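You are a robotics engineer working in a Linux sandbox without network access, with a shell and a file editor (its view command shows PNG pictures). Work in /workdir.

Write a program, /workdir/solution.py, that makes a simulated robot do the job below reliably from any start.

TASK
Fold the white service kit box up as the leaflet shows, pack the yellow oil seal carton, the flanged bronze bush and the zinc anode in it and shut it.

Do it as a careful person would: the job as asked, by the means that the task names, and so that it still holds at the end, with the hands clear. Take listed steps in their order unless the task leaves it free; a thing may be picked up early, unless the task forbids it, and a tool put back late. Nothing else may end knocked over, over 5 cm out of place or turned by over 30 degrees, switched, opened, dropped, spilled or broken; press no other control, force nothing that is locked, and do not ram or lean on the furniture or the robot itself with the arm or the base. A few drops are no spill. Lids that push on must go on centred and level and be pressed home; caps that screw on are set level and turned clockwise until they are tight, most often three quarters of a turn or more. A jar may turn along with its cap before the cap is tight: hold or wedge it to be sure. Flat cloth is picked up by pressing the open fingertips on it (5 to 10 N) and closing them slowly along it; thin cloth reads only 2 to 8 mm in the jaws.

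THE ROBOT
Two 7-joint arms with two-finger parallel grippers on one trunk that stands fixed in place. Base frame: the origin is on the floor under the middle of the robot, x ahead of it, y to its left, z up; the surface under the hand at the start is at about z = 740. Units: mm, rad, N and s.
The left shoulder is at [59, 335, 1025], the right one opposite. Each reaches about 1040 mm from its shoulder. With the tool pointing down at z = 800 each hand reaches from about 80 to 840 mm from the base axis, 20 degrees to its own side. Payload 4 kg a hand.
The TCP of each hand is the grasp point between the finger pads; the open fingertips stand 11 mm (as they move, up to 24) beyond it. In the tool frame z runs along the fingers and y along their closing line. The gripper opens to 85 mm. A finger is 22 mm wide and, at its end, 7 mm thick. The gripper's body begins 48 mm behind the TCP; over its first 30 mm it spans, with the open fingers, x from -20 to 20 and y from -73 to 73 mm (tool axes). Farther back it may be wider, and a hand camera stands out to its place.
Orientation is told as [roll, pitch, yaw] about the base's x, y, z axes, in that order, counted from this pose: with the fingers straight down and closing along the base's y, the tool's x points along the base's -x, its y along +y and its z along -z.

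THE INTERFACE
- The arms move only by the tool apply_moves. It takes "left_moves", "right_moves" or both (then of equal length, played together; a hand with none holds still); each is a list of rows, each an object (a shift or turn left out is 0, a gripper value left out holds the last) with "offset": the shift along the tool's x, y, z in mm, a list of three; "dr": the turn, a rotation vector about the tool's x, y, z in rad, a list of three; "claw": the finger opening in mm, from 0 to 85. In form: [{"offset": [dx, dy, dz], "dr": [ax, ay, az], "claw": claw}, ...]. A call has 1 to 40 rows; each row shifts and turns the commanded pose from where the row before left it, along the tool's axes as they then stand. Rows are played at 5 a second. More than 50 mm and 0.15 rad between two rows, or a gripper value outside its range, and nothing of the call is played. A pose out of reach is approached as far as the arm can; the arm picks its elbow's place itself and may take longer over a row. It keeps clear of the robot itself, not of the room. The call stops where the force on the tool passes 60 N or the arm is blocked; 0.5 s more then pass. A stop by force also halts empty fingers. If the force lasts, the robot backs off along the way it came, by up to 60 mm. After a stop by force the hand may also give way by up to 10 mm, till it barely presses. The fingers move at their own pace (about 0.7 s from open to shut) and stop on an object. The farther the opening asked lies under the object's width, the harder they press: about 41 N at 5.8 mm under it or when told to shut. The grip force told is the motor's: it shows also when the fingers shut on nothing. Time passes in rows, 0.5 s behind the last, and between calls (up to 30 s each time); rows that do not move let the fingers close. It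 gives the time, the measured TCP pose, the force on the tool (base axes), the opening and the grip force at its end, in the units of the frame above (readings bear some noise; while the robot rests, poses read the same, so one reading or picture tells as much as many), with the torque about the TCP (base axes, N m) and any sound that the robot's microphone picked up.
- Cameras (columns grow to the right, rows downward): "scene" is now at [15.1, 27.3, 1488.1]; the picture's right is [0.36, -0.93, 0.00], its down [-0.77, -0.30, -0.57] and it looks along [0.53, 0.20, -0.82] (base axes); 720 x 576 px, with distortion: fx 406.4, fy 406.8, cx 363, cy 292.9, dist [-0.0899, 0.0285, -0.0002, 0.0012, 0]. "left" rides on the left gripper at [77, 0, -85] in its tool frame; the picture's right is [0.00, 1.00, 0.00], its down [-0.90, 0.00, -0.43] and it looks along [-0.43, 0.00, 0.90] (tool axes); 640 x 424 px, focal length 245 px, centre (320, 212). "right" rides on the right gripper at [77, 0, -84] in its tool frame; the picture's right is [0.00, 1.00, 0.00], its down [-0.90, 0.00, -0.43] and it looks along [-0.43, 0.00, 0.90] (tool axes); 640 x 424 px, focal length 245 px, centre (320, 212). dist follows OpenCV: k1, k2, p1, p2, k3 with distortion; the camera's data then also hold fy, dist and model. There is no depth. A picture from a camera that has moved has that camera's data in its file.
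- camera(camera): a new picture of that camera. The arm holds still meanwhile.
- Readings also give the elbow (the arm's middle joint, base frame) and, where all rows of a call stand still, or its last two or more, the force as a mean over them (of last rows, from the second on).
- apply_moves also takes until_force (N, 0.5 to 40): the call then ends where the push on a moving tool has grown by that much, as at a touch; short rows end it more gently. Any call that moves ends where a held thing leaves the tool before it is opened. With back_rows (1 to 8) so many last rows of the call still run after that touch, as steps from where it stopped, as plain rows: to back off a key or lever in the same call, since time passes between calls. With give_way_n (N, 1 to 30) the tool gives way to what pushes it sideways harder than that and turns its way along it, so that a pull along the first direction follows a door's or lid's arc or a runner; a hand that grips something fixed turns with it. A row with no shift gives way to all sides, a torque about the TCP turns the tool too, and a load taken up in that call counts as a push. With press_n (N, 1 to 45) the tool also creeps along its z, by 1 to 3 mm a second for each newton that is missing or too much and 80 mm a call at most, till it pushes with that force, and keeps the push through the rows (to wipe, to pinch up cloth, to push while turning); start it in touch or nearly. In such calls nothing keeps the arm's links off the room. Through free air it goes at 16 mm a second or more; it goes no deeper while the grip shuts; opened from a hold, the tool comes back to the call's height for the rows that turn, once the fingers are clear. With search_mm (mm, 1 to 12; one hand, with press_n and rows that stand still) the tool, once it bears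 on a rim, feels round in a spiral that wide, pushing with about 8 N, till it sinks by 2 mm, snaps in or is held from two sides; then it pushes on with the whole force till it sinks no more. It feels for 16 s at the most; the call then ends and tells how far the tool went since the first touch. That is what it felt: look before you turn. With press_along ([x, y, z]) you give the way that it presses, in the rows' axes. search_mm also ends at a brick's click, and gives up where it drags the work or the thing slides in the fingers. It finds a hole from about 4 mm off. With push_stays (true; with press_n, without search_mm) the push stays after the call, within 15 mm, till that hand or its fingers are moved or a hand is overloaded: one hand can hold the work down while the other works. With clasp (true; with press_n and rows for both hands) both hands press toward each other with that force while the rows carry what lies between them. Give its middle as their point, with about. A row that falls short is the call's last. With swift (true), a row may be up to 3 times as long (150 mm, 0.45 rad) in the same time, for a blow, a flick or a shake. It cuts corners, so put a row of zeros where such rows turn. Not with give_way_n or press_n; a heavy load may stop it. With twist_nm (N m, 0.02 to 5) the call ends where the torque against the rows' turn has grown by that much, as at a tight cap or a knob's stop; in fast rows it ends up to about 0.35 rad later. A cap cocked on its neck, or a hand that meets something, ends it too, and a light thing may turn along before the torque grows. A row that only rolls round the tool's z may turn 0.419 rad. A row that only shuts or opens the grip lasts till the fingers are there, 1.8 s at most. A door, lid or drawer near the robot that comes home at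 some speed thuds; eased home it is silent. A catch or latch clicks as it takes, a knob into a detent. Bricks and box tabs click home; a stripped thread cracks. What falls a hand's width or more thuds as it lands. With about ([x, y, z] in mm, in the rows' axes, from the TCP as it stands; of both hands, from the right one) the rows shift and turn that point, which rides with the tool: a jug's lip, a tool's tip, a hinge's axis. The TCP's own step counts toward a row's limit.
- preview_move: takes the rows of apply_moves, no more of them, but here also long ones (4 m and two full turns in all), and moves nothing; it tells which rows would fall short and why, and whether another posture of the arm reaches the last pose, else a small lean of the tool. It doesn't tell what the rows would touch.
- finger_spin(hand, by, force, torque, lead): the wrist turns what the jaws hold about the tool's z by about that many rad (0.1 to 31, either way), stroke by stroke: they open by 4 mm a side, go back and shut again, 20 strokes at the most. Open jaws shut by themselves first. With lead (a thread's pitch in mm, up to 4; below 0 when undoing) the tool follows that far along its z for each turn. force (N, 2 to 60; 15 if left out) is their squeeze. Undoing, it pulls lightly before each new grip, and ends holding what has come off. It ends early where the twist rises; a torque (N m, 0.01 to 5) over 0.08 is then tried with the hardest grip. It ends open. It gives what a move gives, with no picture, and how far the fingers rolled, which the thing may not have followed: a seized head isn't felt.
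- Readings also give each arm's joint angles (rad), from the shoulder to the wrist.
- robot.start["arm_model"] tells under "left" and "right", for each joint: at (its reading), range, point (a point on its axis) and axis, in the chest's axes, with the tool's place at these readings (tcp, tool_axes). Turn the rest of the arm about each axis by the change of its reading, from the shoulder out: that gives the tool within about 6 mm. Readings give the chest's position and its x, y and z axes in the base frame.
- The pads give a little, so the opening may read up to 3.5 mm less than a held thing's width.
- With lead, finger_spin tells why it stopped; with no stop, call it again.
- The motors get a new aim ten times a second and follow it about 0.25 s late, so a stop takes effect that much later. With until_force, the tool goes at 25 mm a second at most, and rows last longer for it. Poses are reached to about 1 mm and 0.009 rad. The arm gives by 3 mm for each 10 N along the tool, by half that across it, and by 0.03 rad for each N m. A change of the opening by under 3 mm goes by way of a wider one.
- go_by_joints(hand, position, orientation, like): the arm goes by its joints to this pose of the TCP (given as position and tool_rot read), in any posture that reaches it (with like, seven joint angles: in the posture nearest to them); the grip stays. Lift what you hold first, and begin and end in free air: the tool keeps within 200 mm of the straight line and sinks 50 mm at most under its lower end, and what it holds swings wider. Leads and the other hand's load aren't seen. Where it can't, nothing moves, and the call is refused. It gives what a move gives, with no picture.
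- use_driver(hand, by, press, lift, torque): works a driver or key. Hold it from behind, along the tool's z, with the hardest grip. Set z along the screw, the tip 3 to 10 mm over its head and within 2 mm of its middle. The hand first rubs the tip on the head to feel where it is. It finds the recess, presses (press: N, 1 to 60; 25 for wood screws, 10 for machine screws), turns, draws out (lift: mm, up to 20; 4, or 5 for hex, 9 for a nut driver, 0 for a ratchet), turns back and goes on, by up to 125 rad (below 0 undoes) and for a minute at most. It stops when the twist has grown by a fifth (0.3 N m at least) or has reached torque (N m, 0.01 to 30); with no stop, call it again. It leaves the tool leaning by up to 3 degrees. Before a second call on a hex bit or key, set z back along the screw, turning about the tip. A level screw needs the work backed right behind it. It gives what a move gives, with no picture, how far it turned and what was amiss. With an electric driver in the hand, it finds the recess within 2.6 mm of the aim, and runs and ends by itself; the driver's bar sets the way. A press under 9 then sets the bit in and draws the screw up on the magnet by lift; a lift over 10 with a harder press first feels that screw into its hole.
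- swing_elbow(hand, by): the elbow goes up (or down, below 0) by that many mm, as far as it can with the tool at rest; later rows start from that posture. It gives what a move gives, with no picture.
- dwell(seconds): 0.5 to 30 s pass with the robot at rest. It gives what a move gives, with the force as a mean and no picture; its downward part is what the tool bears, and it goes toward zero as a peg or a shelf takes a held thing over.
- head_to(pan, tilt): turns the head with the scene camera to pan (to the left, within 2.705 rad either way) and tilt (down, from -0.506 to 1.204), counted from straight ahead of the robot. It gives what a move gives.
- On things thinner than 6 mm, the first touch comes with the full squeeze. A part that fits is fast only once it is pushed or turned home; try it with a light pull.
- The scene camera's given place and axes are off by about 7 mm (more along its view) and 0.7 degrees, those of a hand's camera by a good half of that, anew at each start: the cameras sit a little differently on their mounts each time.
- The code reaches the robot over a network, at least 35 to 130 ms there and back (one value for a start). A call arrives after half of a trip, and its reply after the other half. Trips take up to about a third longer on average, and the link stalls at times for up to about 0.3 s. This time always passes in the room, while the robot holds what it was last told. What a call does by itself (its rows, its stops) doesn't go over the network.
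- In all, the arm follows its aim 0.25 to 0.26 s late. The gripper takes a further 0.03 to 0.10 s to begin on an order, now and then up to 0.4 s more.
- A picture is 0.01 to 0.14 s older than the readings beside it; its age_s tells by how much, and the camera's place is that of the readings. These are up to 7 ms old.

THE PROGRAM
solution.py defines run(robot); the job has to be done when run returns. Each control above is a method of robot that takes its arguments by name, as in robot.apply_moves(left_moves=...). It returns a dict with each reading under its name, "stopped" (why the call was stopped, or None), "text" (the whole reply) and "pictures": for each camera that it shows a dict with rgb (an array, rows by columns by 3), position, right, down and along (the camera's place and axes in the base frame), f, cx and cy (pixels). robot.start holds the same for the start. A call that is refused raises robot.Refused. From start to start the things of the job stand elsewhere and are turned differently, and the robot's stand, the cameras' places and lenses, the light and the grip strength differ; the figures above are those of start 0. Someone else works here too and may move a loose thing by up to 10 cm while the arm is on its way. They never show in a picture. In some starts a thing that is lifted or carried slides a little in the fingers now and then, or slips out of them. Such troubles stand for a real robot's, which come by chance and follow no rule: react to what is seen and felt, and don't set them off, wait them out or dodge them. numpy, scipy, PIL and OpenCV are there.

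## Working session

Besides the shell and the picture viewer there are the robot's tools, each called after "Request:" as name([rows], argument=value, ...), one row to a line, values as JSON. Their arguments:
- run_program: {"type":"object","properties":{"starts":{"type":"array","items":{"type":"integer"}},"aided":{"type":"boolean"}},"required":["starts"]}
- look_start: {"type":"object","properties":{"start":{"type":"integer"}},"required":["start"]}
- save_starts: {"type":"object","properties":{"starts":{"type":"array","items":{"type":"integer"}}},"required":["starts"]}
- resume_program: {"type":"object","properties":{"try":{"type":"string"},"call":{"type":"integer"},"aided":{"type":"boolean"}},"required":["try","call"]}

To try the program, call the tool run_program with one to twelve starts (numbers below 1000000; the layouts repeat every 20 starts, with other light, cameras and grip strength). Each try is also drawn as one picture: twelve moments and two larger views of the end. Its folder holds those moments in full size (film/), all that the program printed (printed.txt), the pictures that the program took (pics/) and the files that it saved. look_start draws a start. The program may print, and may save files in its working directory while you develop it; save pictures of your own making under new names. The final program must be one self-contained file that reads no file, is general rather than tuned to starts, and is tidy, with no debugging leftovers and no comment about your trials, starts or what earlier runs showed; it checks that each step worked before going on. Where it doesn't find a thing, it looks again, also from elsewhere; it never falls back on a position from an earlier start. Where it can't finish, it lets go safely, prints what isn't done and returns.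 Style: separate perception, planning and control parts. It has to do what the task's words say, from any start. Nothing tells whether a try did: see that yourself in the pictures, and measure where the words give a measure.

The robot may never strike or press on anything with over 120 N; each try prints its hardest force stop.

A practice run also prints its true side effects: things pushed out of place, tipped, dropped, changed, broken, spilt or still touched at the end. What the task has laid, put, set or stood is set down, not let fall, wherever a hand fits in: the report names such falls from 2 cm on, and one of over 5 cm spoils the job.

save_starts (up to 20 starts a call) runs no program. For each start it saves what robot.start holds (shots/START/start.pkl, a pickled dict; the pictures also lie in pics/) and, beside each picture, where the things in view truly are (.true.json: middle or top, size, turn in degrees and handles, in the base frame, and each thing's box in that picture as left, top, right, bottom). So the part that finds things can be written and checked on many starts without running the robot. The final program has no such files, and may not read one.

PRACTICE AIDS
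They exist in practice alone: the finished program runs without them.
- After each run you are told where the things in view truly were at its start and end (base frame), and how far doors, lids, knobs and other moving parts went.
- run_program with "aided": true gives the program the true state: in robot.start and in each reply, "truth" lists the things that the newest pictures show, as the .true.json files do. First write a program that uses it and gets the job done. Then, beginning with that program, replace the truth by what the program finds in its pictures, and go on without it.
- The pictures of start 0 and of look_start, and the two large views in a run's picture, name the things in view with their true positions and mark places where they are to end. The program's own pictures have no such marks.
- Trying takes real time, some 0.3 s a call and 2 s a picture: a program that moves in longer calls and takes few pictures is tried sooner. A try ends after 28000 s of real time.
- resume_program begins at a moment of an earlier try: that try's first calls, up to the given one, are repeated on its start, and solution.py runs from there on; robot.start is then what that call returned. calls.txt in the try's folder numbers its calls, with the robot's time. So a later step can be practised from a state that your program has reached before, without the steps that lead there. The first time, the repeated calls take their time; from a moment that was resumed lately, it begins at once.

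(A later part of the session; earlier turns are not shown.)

Request:
run_program(starts=[115,216,318,410,527])

```text
start 115: the program ran to its end; ended at 675 s after 387 calls; force stops 0; side effects: none; picture: runs/066_start115/film.png
truly, at the start (base frame, mm): white service kit box middle [378.0, 142.0, 741.0], turned -21.0 degrees; yellow oil seal carton middle [510.0, -123.0, 753.0], turned -97.0 degrees; white service kit box inside top [378.0, 143.0, 743.0], turned -21.0 degrees; flanged bronze bush middle [428.0, -112.0, 755.0], turned -97.0 degrees; zinc anode middle [349.0, -102.0, 753.0], turned -97.0 degrees; orange towel middle [580.0, -341.0, 761.0]; blue picking tray middle [428.0, -112.0, 745.0], turned -97.0 degrees; white service kit box right front ear middle [460.0, 15.0, 741.0], turned to -0.0 degrees (shut 90.0, open 0.0); white service kit box back wall middle [409.0, 222.0, 741.0], turned to -0.0 degrees (shut 90.0, open 0.0); white service kit box right side middle [492.0, 97.0, 741.0], turned to 0.0 degrees (shut 90.0, open 0.0); white service kit box right back ear middle [523.0, 177.0, 741.0], turned to 0.0 degrees (shut 90.0, open 0.0); white service kit box front wall middle [346.0, 62.0, 741.0], turned to -0.0 degrees (shut 90.0, open 0.0); grey boot sock middle [547.0, -503.0, 769.0]; white service kit box lid middle [438.0, 297.0, 741.0], turned to -0.0 degrees (shut 90.0, open 0.0); white service kit box right lid wing middle [544.0, 259.0, 741.0], turned to 0.0 degrees (shut 90.0, open 0.0); white service kit box wall top middle [337.0, 39.0, 741.0], turned to -0.0 degrees (shut 90.0, open 0.0)
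truly, at the end (base frame, mm): white service kit box middle [322.0, 119.0, 741.0], turned -83.0 degrees; white service kit box inside top [324.0, 119.0, 743.0], turned -83.0 degrees; blue picking tray middle [428.0, -112.0, 745.0], turned -97.0 degrees; white service kit box right lid wing middle [338.0, 26.0, 767.0], turned to 98.9 degrees (shut 90.0, open 0.0); white service kit box right side middle [335.0, 19.0, 763.0], turned to 91.5 degrees (shut 90.0, open 0.0); white service kit box right back ear middle [392.0, 51.0, 762.0], turned to 89.4 degrees (shut 90.0, open 0.0); white service kit box left lid wing middle [315.0, 214.0, 767.0], turned to 98.1 degrees (shut 90.0, open 0.0); white service kit box left back ear middle [373.0, 203.0, 762.0], turned to 89.4 degrees (shut 90.0, open 0.0); white service kit box left side middle [309.0, 219.0, 763.0], turned to 91.5 degrees (shut 90.0, open 0.0); white service kit box lid middle [329.0, 120.0, 783.0], turned to 94.2 degrees (shut 90.0, open 0.0); white service kit box back wall middle [387.0, 127.0, 763.0], turned to 87.2 degrees (shut 90.0, open 0.0); white service kit box wall top middle [261.0, 111.0, 784.0], turned to 90.6 degrees (shut 90.0, open 0.0); white service kit box lid flap middle [270.0, 112.0, 764.0], turned to 85.3 degrees (shut 90.0, open 0.0); white service kit box inner wall middle [265.0, 112.0, 763.0], turned to 88.4 degrees (shut 90.0, open 0.0); white service kit box front wall middle [258.0, 111.0, 763.0], turned to 89.3 degrees (shut 90.0, open 0.0); orange towel middle [580.0, -341.0, 761.0]
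truly, parts that move: white service kit box right front ear turns from 90 (shut) to 0 (open) degrees: -0 at the start, -30.3 to 156.6 on the way, 89.6 at the end; white service kit box back wall turns from 90 (shut) to 0 (open) degrees: -0 at the start, -0 to 90.6 on the way, 87.2 at the end; white service kit box right side turns from 90 (shut) to 0 (open) degrees: 0 at the start, 0 to 147.1 on the way, 91.5 at the end; white service kit box right back ear turns from 90 (shut) to 0 (open) degrees: 0 at the start, -30.3 to 157.1 on the way, 89.4 at the end; white service kit box front wall turns from 90 (shut) to 0 (open) degrees: -0 at the start, -0 to 90.7 on the way, 89.3 at the end; white service kit box lid turns from 90 (shut) to 0 (open) degrees: -0 at the start, -0.1 to 94.2 on the way, 94.2 at the end; white service kit box right lid wing turns from 90 (shut) to 0 (open) degrees: 0 at the start, 0 to 168.3 on the way, 98.9 at the end; white service kit box wall top turns from 90 (shut) to 0 (open) degrees: -0 at the start, -0 to 98.7 on the way, 90.6 at the end
The box is folded, packed and shut.

start 216: the program ran to its end; ended at 679 s after 386 calls; force stops 0; side effects: none; picture: runs/066_start216/film.png
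truly, at the start (base frame, mm): white service kit box middle [521.0, 204.0, 741.0], turned -16.0 degrees; yellow oil seal carton middle [689.0, -44.0, 753.0], turned -92.0 degrees; white service kit box inside top [521.0, 206.0, 743.0], turned -16.0 degrees; flanged bronze bush middle [607.0, -41.0, 755.0], turned -92.0 degrees; zinc anode middle [527.0, -38.0, 753.0], turned -92.0 degrees; blue picking tray middle [607.0, -41.0, 745.0], turned -92.0 degrees; white service kit box back wall middle [545.0, 286.0, 741.0], turned to -0.0 degrees (shut 90.0, open 0.0); orange towel middle [680.0, -341.0, 761.0]; white service kit box left side middle [402.0, 239.0, 741.0], turned to 0.0 degrees (shut 90.0, open 0.0); white service kit box left back ear middle [427.0, 320.0, 741.0], turned to 0.0 degrees (shut 90.0, open 0.0); white service kit box front wall middle [497.0, 122.0, 741.0], turned to -0.0 degrees (shut 90.0, open 0.0); white service kit box wall top middle [490.0, 98.0, 741.0], turned to -0.0 degrees (shut 90.0, open 0.0); white service kit box left front ear middle [378.0, 154.0, 741.0], turned to -0.0 degrees (shut 90.0, open 0.0); white service kit box lid middle [567.0, 364.0, 741.0], turned to -0.0 degrees (shut 90.0, open 0.0); white service kit box inner wall middle [483.0, 74.0, 741.0], turned to 0.0 degrees (shut 90.0, open 0.0); white service kit box right side middle [639.0, 169.0, 741.0], turned to 0.0 degrees (shut 90.0, open 0.0)
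truly, at the end (base frame, mm): white service kit box inside top [398.0, 199.0, 743.0], turned -88.0 degrees; white service kit box right lid wing middle [403.0, 105.0, 767.0], turned to 97.6 degrees (shut 90.0, open 0.0); white service kit box right side middle [399.0, 98.0, 763.0], turned to 91.5 degrees (shut 90.0, open 0.0); white service kit box right back ear middle [459.0, 124.0, 762.0], turned to 89.4 degrees (shut 90.0, open 0.0); blue picking tray middle [607.0, -41.0, 745.0], turned -92.0 degrees; white service kit box left lid wing middle [398.0, 294.0, 767.0], turned to 98.1 degrees (shut 90.0, open 0.0); white service kit box left side middle [393.0, 300.0, 763.0], turned to 91.6 degrees (shut 90.0, open 0.0); white service kit box lid middle [403.0, 200.0, 783.0], turned to 94.0 degrees (shut 90.0, open 0.0); white service kit box back wall middle [461.0, 201.0, 763.0], turned to 87.2 degrees (shut 90.0, open 0.0); white service kit box wall top middle [335.0, 198.0, 784.0], turned to 93.0 degrees (shut 90.0, open 0.0); white service kit box lid flap middle [343.0, 198.0, 765.0], turned to 85.4 degrees (shut 90.0, open 0.0); white service kit box inner wall middle [339.0, 198.0, 763.0], turned to 86.0 degrees (shut 90.0, open 0.0); white service kit box front wall middle [332.0, 198.0, 763.0], turned to 89.3 degrees (shut 90.0, open 0.0); orange towel middle [680.0, -341.0, 761.0]; leaflet middle [874.0, 269.0, 873.0], turned -75.0 degrees
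truly, parts that move: white service kit box back wall turns from 90 (shut) to 0 (open) degrees: -0 at the start, -0.1 to 90.6 on the way, 87.2 at the end; white service kit box left side turns from 90 (shut) to 0 (open) degrees: 0 at the start, 0 to 154.4 on the way, 91.6 at the end; white service kit box left back ear turns from 90 (shut) to 0 (open) degrees: 0 at the start, -58 to 157.5 on the way, 89.4 at the end; white service kit box front wall turns from 90 (shut) to 0 (open) degrees: -0 at the start, -0 to 90.6 on the way, 89.3 at the end; white service kit box wall top turns from 90 (shut) to 0 (open) degrees: -0 at the start, -0 to 98.5 on the way, 93 at the end; white service kit box left front ear turns from 90 (shut) to 0 (open) degrees: -0 at the start, -58 to 159 on the way, 89.6 at the end; white service kit box lid turns from 90 (shut) to 0 (open) degrees: -0 at the start, -0.2 to 94 on the way, 94 at the end; white service kit box inner wall turns from 90 (shut) to 0 (open) degrees: 0 at the start, 0 to 109.2 on the way, 86 at the end
The box is folded, packed and shut.

start 318: the program ran to its end; ended at 659 s after 372 calls; force stops 0; side effects: none; picture: runs/066_start318/film.png
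truly, at the start (base frame, mm): white service kit box middle [400.0, 187.0, 741.0], turned -31.0 degrees; yellow oil seal carton middle [408.0, -175.0, 753.0], turned 20.0 degrees; white service kit box inside top [401.0, 188.0, 743.0], turned -31.0 degrees; flanged bronze bush middle [436.0, -252.0, 755.0], turned 20.0 degrees; zinc anode middle [463.0, -327.0, 753.0], turned 20.0 degrees; blue picking tray middle [436.0, -252.0, 745.0], turned 20.0 degrees; orange towel middle [630.0, -341.0, 761.0]; white service kit box right side middle [506.0, 124.0, 741.0], turned to 0.0 degrees (shut 90.0, open 0.0); white service kit box front wall middle [356.0, 113.0, 741.0], turned to -0.0 degrees (shut 90.0, open 0.0); white service kit box right front ear middle [460.0, 48.0, 741.0], turned to -0.0 degrees (shut 90.0, open 0.0); white service kit box wall top middle [343.0, 92.0, 741.0], turned to -0.0 degrees (shut 90.0, open 0.0); white service kit box right back ear middle [549.0, 197.0, 741.0], turned to 0.0 degrees (shut 90.0, open 0.0); white service kit box inner wall middle [331.0, 71.0, 741.0], turned to 0.0 degrees (shut 90.0, open 0.0); white service kit box back wall middle [444.0, 260.0, 741.0], turned to -0.0 degrees (shut 90.0, open 0.0); white service kit box left side middle [294.0, 250.0, 741.0], turned to 0.0 degrees (shut 90.0, open 0.0); white service kit box left front ear middle [249.0, 175.0, 741.0], turned to -0.0 degrees (shut 90.0, open 0.0)
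truly, at the end (base frame, mm): white service kit box inside top [387.0, 111.0, 743.0], turned -89.0 degrees; white service kit box right lid wing middle [391.0, 15.0, 767.0], turned to 96.6 degrees (shut 90.0, open 0.0); white service kit box right side middle [387.0, 10.0, 763.0], turned to 91.5 degrees (shut 90.0, open 0.0); white service kit box right back ear middle [447.0, 35.0, 762.0], turned to 89.4 degrees (shut 90.0, open 0.0); blue picking tray middle [436.0, -252.0, 745.0], turned 20.0 degrees; white service kit box left side middle [384.0, 211.0, 763.0], turned to 91.6 degrees (shut 90.0, open 0.0); white service kit box lid middle [392.0, 111.0, 783.0], turned to 94.1 degrees (shut 90.0, open 0.0); white service kit box back wall middle [450.0, 112.0, 763.0], turned to 87.2 degrees (shut 90.0, open 0.0); white service kit box wall top middle [324.0, 110.0, 784.0], turned to 91.9 degrees (shut 90.0, open 0.0); white service kit box lid flap middle [332.0, 110.0, 765.0], turned to 85.4 degrees (shut 90.0, open 0.0); white service kit box inner wall middle [328.0, 110.0, 763.0], turned to 87.2 degrees (shut 90.0, open 0.0); white service kit box front wall middle [321.0, 110.0, 763.0], turned to 89.3 degrees (shut 90.0, open 0.0); orange towel middle [630.0, -341.0, 761.0]; leaflet middle [836.0, 95.0, 873.0], turned -86.0 degrees
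truly, parts that move: white service kit box right side turns from 90 (shut) to 0 (open) degrees: 0 at the start, 0 to 150.4 on the way, 91.5 at the end; white service kit box front wall turns from 90 (shut) to 0 (open) degrees: -0 at the start, -0 to 90.6 on the way, 89.3 at the end; white service kit box right front ear turns from 90 (shut) to 0 (open) degrees: -0 at the start, -43.3 to 160.1 on the way, 89.6 at the end; white service kit box wall top turns from 90 (shut) to 0 (open) degrees: -0 at the start, -0 to 98.6 on the way, 91.9 at the end; white service kit box right back ear turns from 90 (shut) to 0 (open) degrees: 0 at the start, -43.3 to 161.1 on the way, 89.4 at the end; white service kit box inner wall turns from 90 (shut) to 0 (open) degrees: 0 at the start, 0 to 108.4 on the way, 87.2 at the end; white service kit box back wall turns from 90 (shut) to 0 (open) degrees: -0 at the start, -0 to 90.6 on the way, 87.2 at the end; white service kit box left side turns from 90 (shut) to 0 (open) degrees: 0 at the start, 0 to 153.2 on the way, 91.6 at the end
The box is folded, packed and shut.

start 410: the program ran to its end; ended at 537 s after 314 calls; force stops 0; side effects: none; picture: runs/066_start410/film.png
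truly, at the start (base frame, mm): white service kit box middle [437.0, 299.0, 741.0], turned -111.0 degrees; yellow oil seal carton middle [698.0, -22.0, 753.0], turned -97.0 degrees; white service kit box inside top [439.0, 298.0, 743.0], turned -111.0 degrees; flanged bronze bush middle [617.0, -12.0, 755.0], turned -97.0 degrees; zinc anode middle [537.0, -2.0, 753.0], turned -97.0 degrees; blue picking tray middle [617.0, -12.0, 745.0], turned -97.0 degrees; white service kit box right back ear middle [473.0, 154.0, 741.0], turned to 0.0 degrees (shut 90.0, open 0.0); white service kit box right lid wing middle [555.0, 133.0, 741.0], turned to 0.0 degrees (shut 90.0, open 0.0); white service kit box left side middle [482.0, 414.0, 741.0], turned to 0.0 degrees (shut 90.0, open 0.0); white service kit box left back ear middle [561.0, 383.0, 741.0], turned to 0.0 degrees (shut 90.0, open 0.0); white service kit box right side middle [393.0, 184.0, 741.0], turned to 0.0 degrees (shut 90.0, open 0.0); white service kit box left front ear middle [399.0, 445.0, 741.0], turned to -0.0 degrees (shut 90.0, open 0.0); white service kit box back wall middle [518.0, 268.0, 741.0], turned to -0.0 degrees (shut 90.0, open 0.0); white service kit box front wall middle [357.0, 330.0, 741.0], turned to -0.0 degrees (shut 90.0, open 0.0); white service kit box left lid wing middle [636.0, 344.0, 741.0], turned to 0.0 degrees (shut 90.0, open 0.0); orange towel middle [680.0, -241.0, 761.0]
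truly, at the end (base frame, mm): white service kit box middle [406.0, 227.0, 741.0], turned -89.0 degrees; yellow oil seal carton middle [698.0, -22.0, 753.0], turned -97.0 degrees; white service kit box inside top [407.0, 227.0, 743.0], turned -89.0 degrees; flanged bronze bush middle [617.0, -12.0, 755.0], turned -97.0 degrees; zinc anode middle [537.0, -2.0, 753.0], turned -97.0 degrees; white service kit box left lid wing middle [556.0, 342.0, 799.0], turned to 0.1 degrees (shut 90.0, open 0.0); white service kit box lid flap middle [619.0, 230.0, 839.0], turned to 0.2 degrees (shut 90.0, open 0.0); white service kit box lid middle [555.0, 229.0, 798.0], turned to -1.0 degrees (shut 90.0, open 0.0); white service kit box left back ear middle [466.0, 305.0, 762.0], turned to 88.6 degrees (shut 90.0, open 0.0); white service kit box left side middle [404.0, 328.0, 763.0], turned to 91.8 degrees (shut 90.0, open 0.0); white service kit box back wall middle [488.0, 228.0, 754.0], turned to 33.8 degrees (shut 90.0, open 0.0); white service kit box right side middle [407.0, 127.0, 763.0], turned to 91.8 degrees (shut 90.0, open 0.0); white service kit box right lid wing middle [559.0, 116.0, 799.0], turned to 0.0 degrees (shut 90.0, open 0.0); white service kit box right back ear middle [468.0, 152.0, 762.0], turned to 88.4 degrees (shut 90.0, open 0.0); white service kit box wall top middle [344.0, 227.0, 785.0], turned to 89.1 degrees (shut 90.0, open 0.0); white service kit box inner wall middle [348.0, 227.0, 764.0], turned to 90.0 degrees (shut 90.0, open 0.0)
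truly, parts that move: white service kit box right back ear turns from 90 (shut) to 0 (open) degrees: 0 at the start, -44.2 to 158.6 on the way, 88.4 at the end; white service kit box right lid wing turns from 90 (shut) to 0 (open) degrees: 0 at the start, 0 to 0 on the way, 0 at the end; white service kit box left side turns from 90 (shut) to 0 (open) degrees: 0 at the start, 0 to 152.5 on the way, 91.8 at the end; white service kit box left back ear turns from 90 (shut) to 0 (open) degrees: 0 at the start, -51.3 to 159.1 on the way, 88.6 at the end; white service kit box right side turns from 90 (shut) to 0 (open) degrees: 0 at the start, 0 to 150.6 on the way, 91.8 at the end; white service kit box left front ear turns from 90 (shut) to 0 (open) degrees: -0 at the start, -51.3 to 157.4 on the way, 89.6 at the end; white service kit box back wall turns from 90 (shut) to 0 (open) degrees: -0 at the start, -0.1 to 76 on the way, 33.8 at the end; white service kit box front wall turns from 90 (shut) to 0 (open) degrees: -0 at the start, -0 to 90.6 on the way, 89.3 at the end
Try 1 to fold up the back wall: a pose is out of reach.
Try 2 to fold up the back wall: a pose is out of reach.
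Try 3 to fold up the back wall: a pose is out of reach.
Try 4 to fold up the back wall: a pose is out of reach.
Not done: fold up the back wall; fold in the right wing; fold in the left wing; fold in the flap; stand the box on its floor; pack the oil seal carton; pack the bronze bush; pack the zinc anode; check the contents; shut the box.

start 527: the program ran to its end; ended at 707 s after 380 calls; force stops 0; side effects: none; picture: runs/066_start527/film.png
truly, at the start (base frame, mm): white service kit box middle [461.0, 93.0, 741.0], turned 5.0 degrees; yellow oil seal carton middle [423.0, -253.0, 753.0], turned 85.0 degrees; white service kit box inside top [460.0, 95.0, 743.0], turned 5.0 degrees; flanged bronze bush middle [505.0, -260.0, 755.0], turned 85.0 degrees; zinc anode middle [584.0, -266.0, 753.0], turned 85.0 degrees; orange towel middle [580.0, -441.0, 761.0]; blue picking tray middle [505.0, -260.0, 745.0], turned 85.0 degrees; white service kit box back wall middle [453.0, 179.0, 741.0], turned to -0.0 degrees (shut 90.0, open 0.0); white service kit box front wall middle [468.0, 8.0, 741.0], turned to -0.0 degrees (shut 90.0, open 0.0); white service kit box wall top middle [470.0, -17.0, 741.0], turned to -0.0 degrees (shut 90.0, open 0.0); white service kit box left side middle [338.0, 83.0, 741.0], turned to 0.0 degrees (shut 90.0, open 0.0); white service kit box right side middle [583.0, 103.0, 741.0], turned to 0.0 degrees (shut 90.0, open 0.0); white service kit box inner wall middle [472.0, -42.0, 741.0], turned to 0.0 degrees (shut 90.0, open 0.0); grey boot sock middle [547.0, -603.0, 769.0]; white service kit box left back ear middle [331.0, 168.0, 741.0], turned to 0.0 degrees (shut 90.0, open 0.0); white service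 kit box left front ear middle [345.0, -5.0, 741.0], turned to -0.0 degrees (shut 90.0, open 0.0)
truly, at the end (base frame, mm): white service kit box inside top [329.0, 103.0, 743.0], turned -88.0 degrees; white service kit box right lid wing middle [334.0, 8.0, 768.0], turned to 96.5 degrees (shut 90.0, open 0.0); white service kit box right side middle [330.0, 2.0, 763.0], turned to 91.5 degrees (shut 90.0, open 0.0); white service kit box right back ear middle [390.0, 28.0, 762.0], turned to 89.4 degrees (shut 90.0, open 0.0); white service kit box left lid wing middle [329.0, 198.0, 768.0], turned to 98.2 degrees (shut 90.0, open 0.0); white service kit box left side middle [324.0, 204.0, 763.0], turned to 91.2 degrees (shut 90.0, open 0.0); white service kit box lid middle [334.0, 103.0, 783.0], turned to 93.9 degrees (shut 90.0, open 0.0); white service kit box back wall middle [392.0, 105.0, 763.0], turned to 87.2 degrees (shut 90.0, open 0.0); blue picking tray middle [505.0, -260.0, 745.0], turned 85.0 degrees; white service kit box wall top middle [266.0, 101.0, 785.0], turned to 89.0 degrees (shut 90.0, open 0.0); white service kit box lid flap middle [274.0, 102.0, 765.0], turned to 85.6 degrees (shut 90.0, open 0.0); white service kit box inner wall middle [270.0, 101.0, 764.0], turned to 90.0 degrees (shut 90.0, open 0.0); white service kit box front wall middle [263.0, 101.0, 763.0], turned to 89.3 degrees (shut 90.0, open 0.0); orange towel middle [580.0, -441.0, 761.0]; leaflet middle [783.0, 22.0, 873.0], turned -86.0 degrees
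truly, parts that move: white service kit box back wall turns from 90 (shut) to 0 (open) degrees: -0 at the start, -0.1 to 90.6 on the way, 87.2 at the end; white service kit box front wall turns from 90 (shut) to 0 (open) degrees: -0 at the start, -0 to 90.6 on the way, 89.3 at the end; white service kit box wall top turns from 90 (shut) to 0 (open) degrees: -0 at the start, -0 to 98.6 on the way, 89 at the end; white service kit box left side turns from 90 (shut) to 0 (open) degrees: 0 at the start, -0.1 to 151 on the way, 91.2 at the end; white service kit box right side turns from 90 (shut) to 0 (open) degrees: 0 at the start, -0.1 to 146.6 on the way, 91.5 at the end; white service kit box inner wall turns from 90 (shut) to 0 (open) degrees: 0 at the start, 0 to 108.8 on the way, 90 at the end; white service kit box left back ear turns from 90 (shut) to 0 (open) degrees: 0 at the start, -45.9 to 153.9 on the way, 87.1 at the end; white service kit box left front ear turns from 90 (shut) to 0 (open) degrees: -0 at the start, -45.9 to 156.7 on the way, 89.6 at the end
The box is folded, packed and shut.
```

```bash
cd /workdir; cp solution.py dev/solution_066.py; rm -rf src_066; cp -r src src_066; ls runs/066_start115 runs/066_start115/film; ls runs/066_start115/pics | grep png | tail -16 | tr '\n' ' '
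```

```text
runs/066_start115:
calls.txt
film
film.png
pics
printed.txt
solution.py

runs/066_start115/film:
00_0s.png
01_56s.png
02_97s.png
03_172s.png
04_239s.png
05_337s.png
06_374s.png
07_427s.png
08_474s.png
09_578s.png
10_642s.png
11_675s.png
365_right.png 368_right.png 373_scene.png 374_left.png 375_right.png 380_right.png 382_right.png 384_scene.png 385_left.png 386_right.png 398_scene.png 399_left.png 400_right.png 412_scene.png 413_left.png 414_right.png 
```

```bash
cd /workdir; cmp solution.py dev/solution_066.py && echo same; wc -l runs/066_start410/calls.txt; sed -n '205,240p' runs/066_start410/calls.txt | cut -c1-260
```

```text
same
314 runs/066_start410/calls.txt
205 369.5 s go_by_joints
206 372.6 s apply_moves
207 372.8 s camera
208 373.0 s camera
209 373.2 s camera
210 383.2 s apply_moves
211 383.3 s camera
212 383.6 s camera
213 383.8 s camera
214 385.6 s apply_moves
215 387.2 s apply_moves
216 388.8 s apply_moves
217 390.0 s apply_moves
218 391.0 s apply_moves
219 392.2 s apply_moves
220 392.3 s camera
221 392.6 s camera
222 392.8 s camera
223 395.9 s apply_moves
224 396.0 s camera
225 396.2 s camera
226 396.4 s camera
227 398.8 s apply_moves
228 400.2 s apply_moves
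229 401.0 s apply_moves
230 401.1 s camera
231 401.4 s camera
232 401.5 s camera
233 403.5 s apply_moves
234 407.5 s apply_moves
235 408.3 s apply_moves
236 409.1 s apply_moves
237 409.9 s apply_moves
238 410.7 s apply_moves
239 414.5 s apply_moves
240 417.4 s go_by_joints
```

View /workdir/runs/066_start410/film.png

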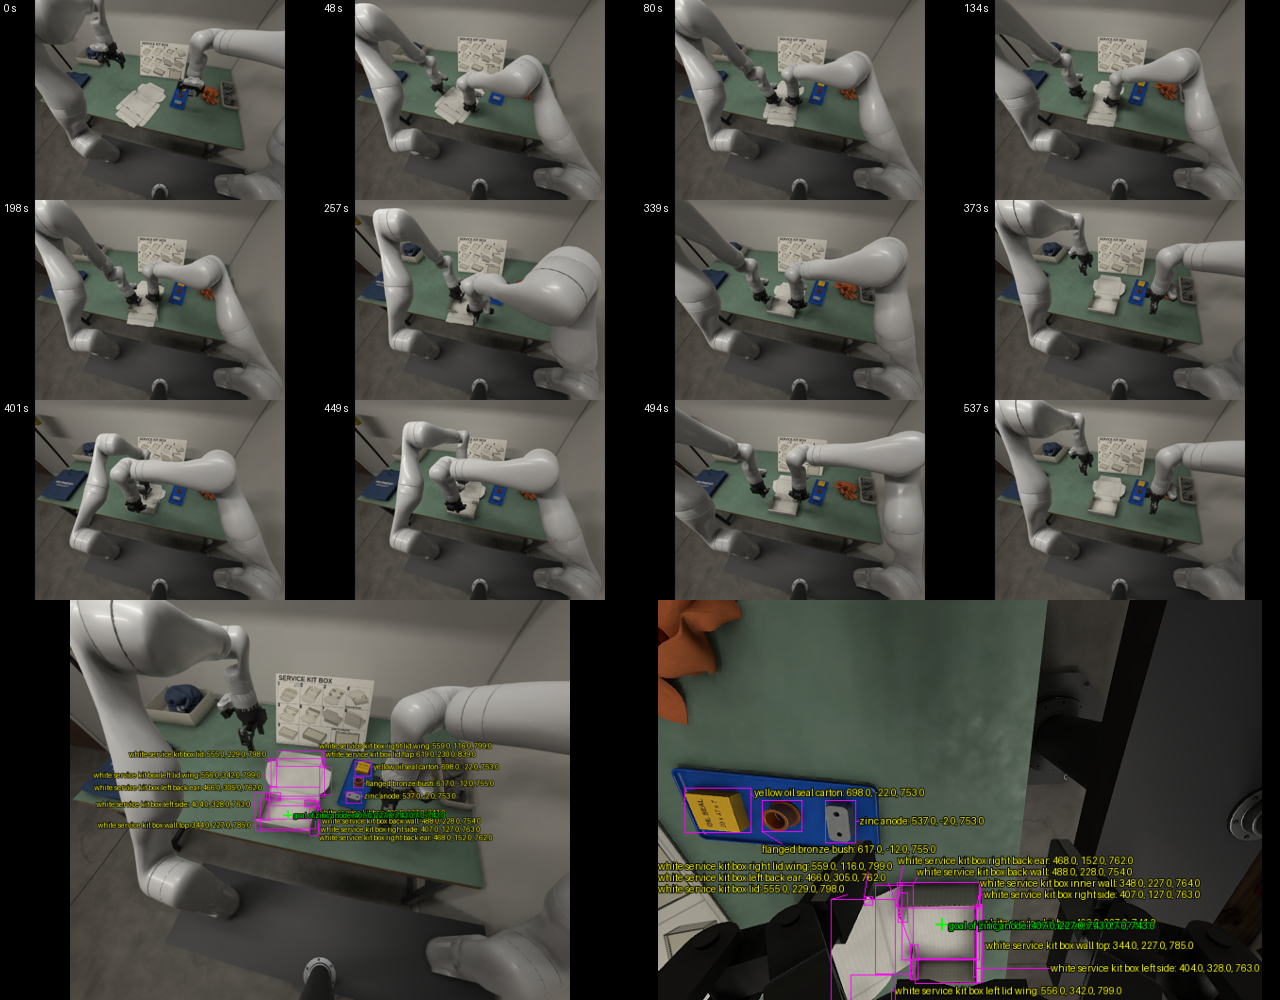

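```bash
cd /workdir; ls; ls runs | tail -20; cat dev/build.sh; cat dev/tr.sh; cat dev/sum.sh; wc -l src/*.py
```

```text
dev
pics
runs
shots
solution.py
src
src_041
src_042
src_048
src_052
src_053
src_064
src_066
start0
054_start0
055_start14
056_start14
057_start14
058_start14
059_start14
060_start14
061_start14
062_start14
063_start14
064_start14
065_start11
065_start12
065_start6
065_start8
066_start115
066_start216
066_start318
066_start410
066_start527
#!/bin/bash
# build.sh final | build.sh AID FIRST LAST [extra.py]
cd /workdir
cat src/a_model.py src/b_see.py src/c_plan.py src/d_control.py src/e_job.py > solution.py
if [ "$1" != final ]; then
  echo -e "\nAID, FIRST, LAST, RESUME = $1, $2, $3, None" >> solution.py
  cat dev/hook.py >> solution.py
  [ -n "$4" ] && cat $4 >> solution.py
fi
python3 -c "exec(open('/workdir/solution.py').read())" && wc -l solution.py
#!/bin/bash
# tr.sh RUN from to  : trace between two step names (regex)
awk -v a="$2" -v b="$3" '/^==/{if(on&&$0~b)exit; if($0~a)on=1} on' /workdir/runs/$1*/trace.txt | sed 's/seen-true/st/' | cut -c1-230
#!/bin/bash
# sum.sh RUNPREFIX : setbacks, misreadings, touches
for r in /workdir/runs/$1*; do echo "# $(basename $r)"; grep -h "^!!\|BADPLACE\|BADANGLE\|leant\|blocked\|passed its limit\|thud\|Error\|left the tool" $r/trace.txt | grep -v "IW=[0-9]*/\(8[0-9]\|9[0-9]\|10[0-9]\) " | sed 's/; the commanded pose is now the measured one//' | cut -c1-190; done
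  200 src/a_model.py
  377 src/b_see.py
  571 src/c_plan.py
  203 src/d_control.py
  564 src/e_job.py
 1915 total
```

```bash
cd /workdir; cat src/a_model.py
```

```text
"""Folds the roll-end service kit box, packs three parts in it and shuts it.

The file has five parts: the model of the box, perception, planning, control and the job.
Lengths are in mm, forces in N and angles in degrees. The box's own frame has its origin on
the bench under the middle of the floor, U towards the lid, V to the left and Z up.
"""
import itertools
import re
from collections.abc import Callable
from contextlib import suppress
from dataclasses import dataclass, replace
from functools import cached_property, partial

import cv2
import numpy as np
from scipy.ndimage import map_coordinates
from scipy.spatial.transform import Rotation

# ======================================================================================
# Model
# ======================================================================================

U, V, Z = np.eye(3)
HANDS = ("left", "right")
SIDE = {"left": 1, "right": -1}
OTHER = {"left": "right", "right": "left"}

BENCH_Z = 740.0
CARD = 2.6
HALF = CARD / 2
FLOOR_U, FLOOR_V = 64.1, 101.6
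WALL, WALL_TOP, INNER_WALL = 43.1, 7.0, 42.0
EAR_U = 60.6
LID, LID_V, WING, FLAP = 117.6, 97.0, 34.5, 35.2
LID_U = FLOOR_U + WALL
FLAP_U = LID_U + LID
RIDGE_U = -FLOOR_U + WALL_TOP / 2
RIM_Z = WALL + CARD


def vec(*values):
    return np.array(values, float)


def turn(vector):
    """Rotation matrix for a rotation vector given in degrees."""
    return cv2.Rodrigues(np.radians(np.asarray(vector, float)))[0]


def swung(out, angle):
    """Direction and inner normal of a panel that lay along `out` and is folded by `angle`."""
    c, s = np.cos(np.radians(angle)), np.sin(np.radians(angle))
    return c * out + s * Z, c * Z - s * out


def wrapped(angle, period=360.0):
    return (angle + period / 2) % period - period / 2


@dataclass(frozen=True)
class Place:
    """A frame that lies on the bench."""
    x: float = 0.0
    y: float = 0.0
    yaw: float = 0.0

    @property
    def axes(self):
        return turn(self.yaw * Z)

    def world(self, points):
        return np.asarray(points, float) @ self.axes.T + (self.x, self.y, BENCH_Z)

    def local(self, points):
        return (np.asarray(points, float) - (self.x, self.y, BENCH_Z)) @ self.axes

    def towards(self, other, share):
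        return Place(self.x + share * (other.x - self.x), self.y + share * (other.y - self.y),
                     self.yaw + share * wrapped(other.yaw - self.yaw))

    def distance(self, other):
        return float(np.hypot(other.x - self.x, other.y - self.y))

    def near(self, other, distance, angle):
        return self.distance(other) < distance and abs(wrapped(other.yaw - self.yaw)) < angle


BASE = Place()


@dataclass(frozen=True)
class Panel:
    """A stiff piece of the blank. Its outline starts and ends on the crease to its parent.
    The box can rock on the crease between floor and back wall, so both count from the bench."""
    parent: str
    out: np.ndarray
    outline: np.ndarray


def _panel(parent, out, start, profile, centre=0.0):
    """`profile` lists (distance from the crease, position along it) for each corner."""
    along = V if out[0] else U
    corners = [(start + depth) * out + (centre + place) * along + HALF * Z for depth, place in profile]
    return Panel(parent, out, np.array(corners))


def _strip(depth, half, far_half=None):
    far_half = far_half or half
    return [(0, -half), (depth, -far_half), (depth, far_half), (0, half)]


def _blank():
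    panels = {
        "floor": _panel("bench", -U, -FLOOR_U, _strip(2 * FLOOR_U, FLOOR_V)),
        "front wall": _panel("floor", -U, FLOOR_U, _strip(WALL, 102.5)),
        "wall top": _panel("front wall", -U, LID_U, _strip(WALL_TOP, 98)),
        "inner wall": _panel("wall top", -U, LID_U + WALL_TOP, _strip(INNER_WALL, 98, 96)),
        "back wall": _panel("bench", U, FLOOR_U, _strip(WALL, 101)),
        "lid": _panel("back wall", U, LID_U, _strip(LID, LID_V)),
        "flap": _panel("lid", U, FLAP_U, _strip(FLAP, 92, 82)),
    }
    wing = [(0, 6.6), (6, 7.6), (14, 13), (21, 20.6), (28, 31.4), (WING, 46), (WING, 98), (0, 110)]
    for hand, s in SIDE.items():
        side = f"{hand} side"
        panels[side] = _panel("floor", s * V, FLOOR_V, _strip(WALL, EAR_U))
        for end, out, length in (("front", -U, 55.4), ("back", U, 49.4)):
            ear = [(0, 104), (length, 104), (length, 133), (length - 18, 143), (0, 143)]
            panels[f"{hand} {end} ear"] = _panel(side, out, EAR_U, [(d, s * v) for d, v in ear])
        panels[f"{hand} wing"] = _panel("lid", s * V, LID_V, wing, LID_U)
    return panels


PANELS = _blank()
FLAT = dict.fromkeys(PANELS, 0.0)


@dataclass(frozen=True)
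class Box:
    """Where the box stands and how far each panel is folded from its parent."""
    place: Place
    shape: dict

    def folded(self, angles):
        return replace(self, shape={**self.shape, **angles})

    def rocked(self):
        """The same box lying on its back wall instead of its floor, or the other way round."""
        return self.folded({"floor": self.shape["back wall"], "back wall": self.shape["floor"]})

    @cached_property
    def moves(self):
        """Rotation and shift of every panel from its place in the flat blank."""
        moves = {}
        for name, panel in PANELS.items():
            rotation, shift = moves.get(panel.parent, (np.eye(3), np.zeros(3)))
            crease = panel.outline[0]
            own = turn(self.shape[name] * vec(panel.out[1], -panel.out[0], 0))
            moves[name] = rotation @ own, rotation @ (crease - own @ crease) + shift
        return moves

    @cached_property
    def solids(self):
        """Corners of both faces of every panel."""
        return [np.vstack([PANELS[name].outline + side * Z for side in (HALF, -HALF)]) @ rotation.T + shift
                for name, (rotation, shift) in self.moves.items()]


@dataclass(frozen=True)
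class Part:
    """A thing to pack. Its colour is a range each of hue, saturation and brightness (bench = 1),
    and its solids are the pieces of it that show that colour."""
    name: str
    colour: tuple
    solids: tuple
    grip: float
    symmetry: int
    spot: tuple


def _block(length, width, height):
    return np.array(list(itertools.product((-length / 2, length / 2), (-width / 2, width / 2), (CARD, CARD + height))))


def _cylinder(diameter, height):
    return np.array([turn(angle * Z) @ (diameter / 2, 0, z) for angle in range(0, 360, 20) for z in (CARD, CARD + height)])


PARTS = (
    Part("oil seal carton", ((33, 66), (0.25, 2), (0.5, 9)), (_block(54, 54, 18),), 54, 90, (2, 54)),
    Part("bronze bush", ((5, 33), (0.25, 2), (0.35, 9)), (_cylinder(41, 4), _cylinder(32, 22)), 32, 15, (16, -5)),
    Part("zinc anode", ((160, 270), (0.025, 0.18), (0.45, 1.9)), (_block(55, 29, 18)[1::2],), 30, 180, (-12, -52)),
)
TRAY_COLOUR = ((195, 250), (0.25, 2), (0.1, 9))
BENCH_COLOUR = np.array([0.82, 1.0, 0.91])


class Setback(Exception):
    """A step did not go as planned."""
```

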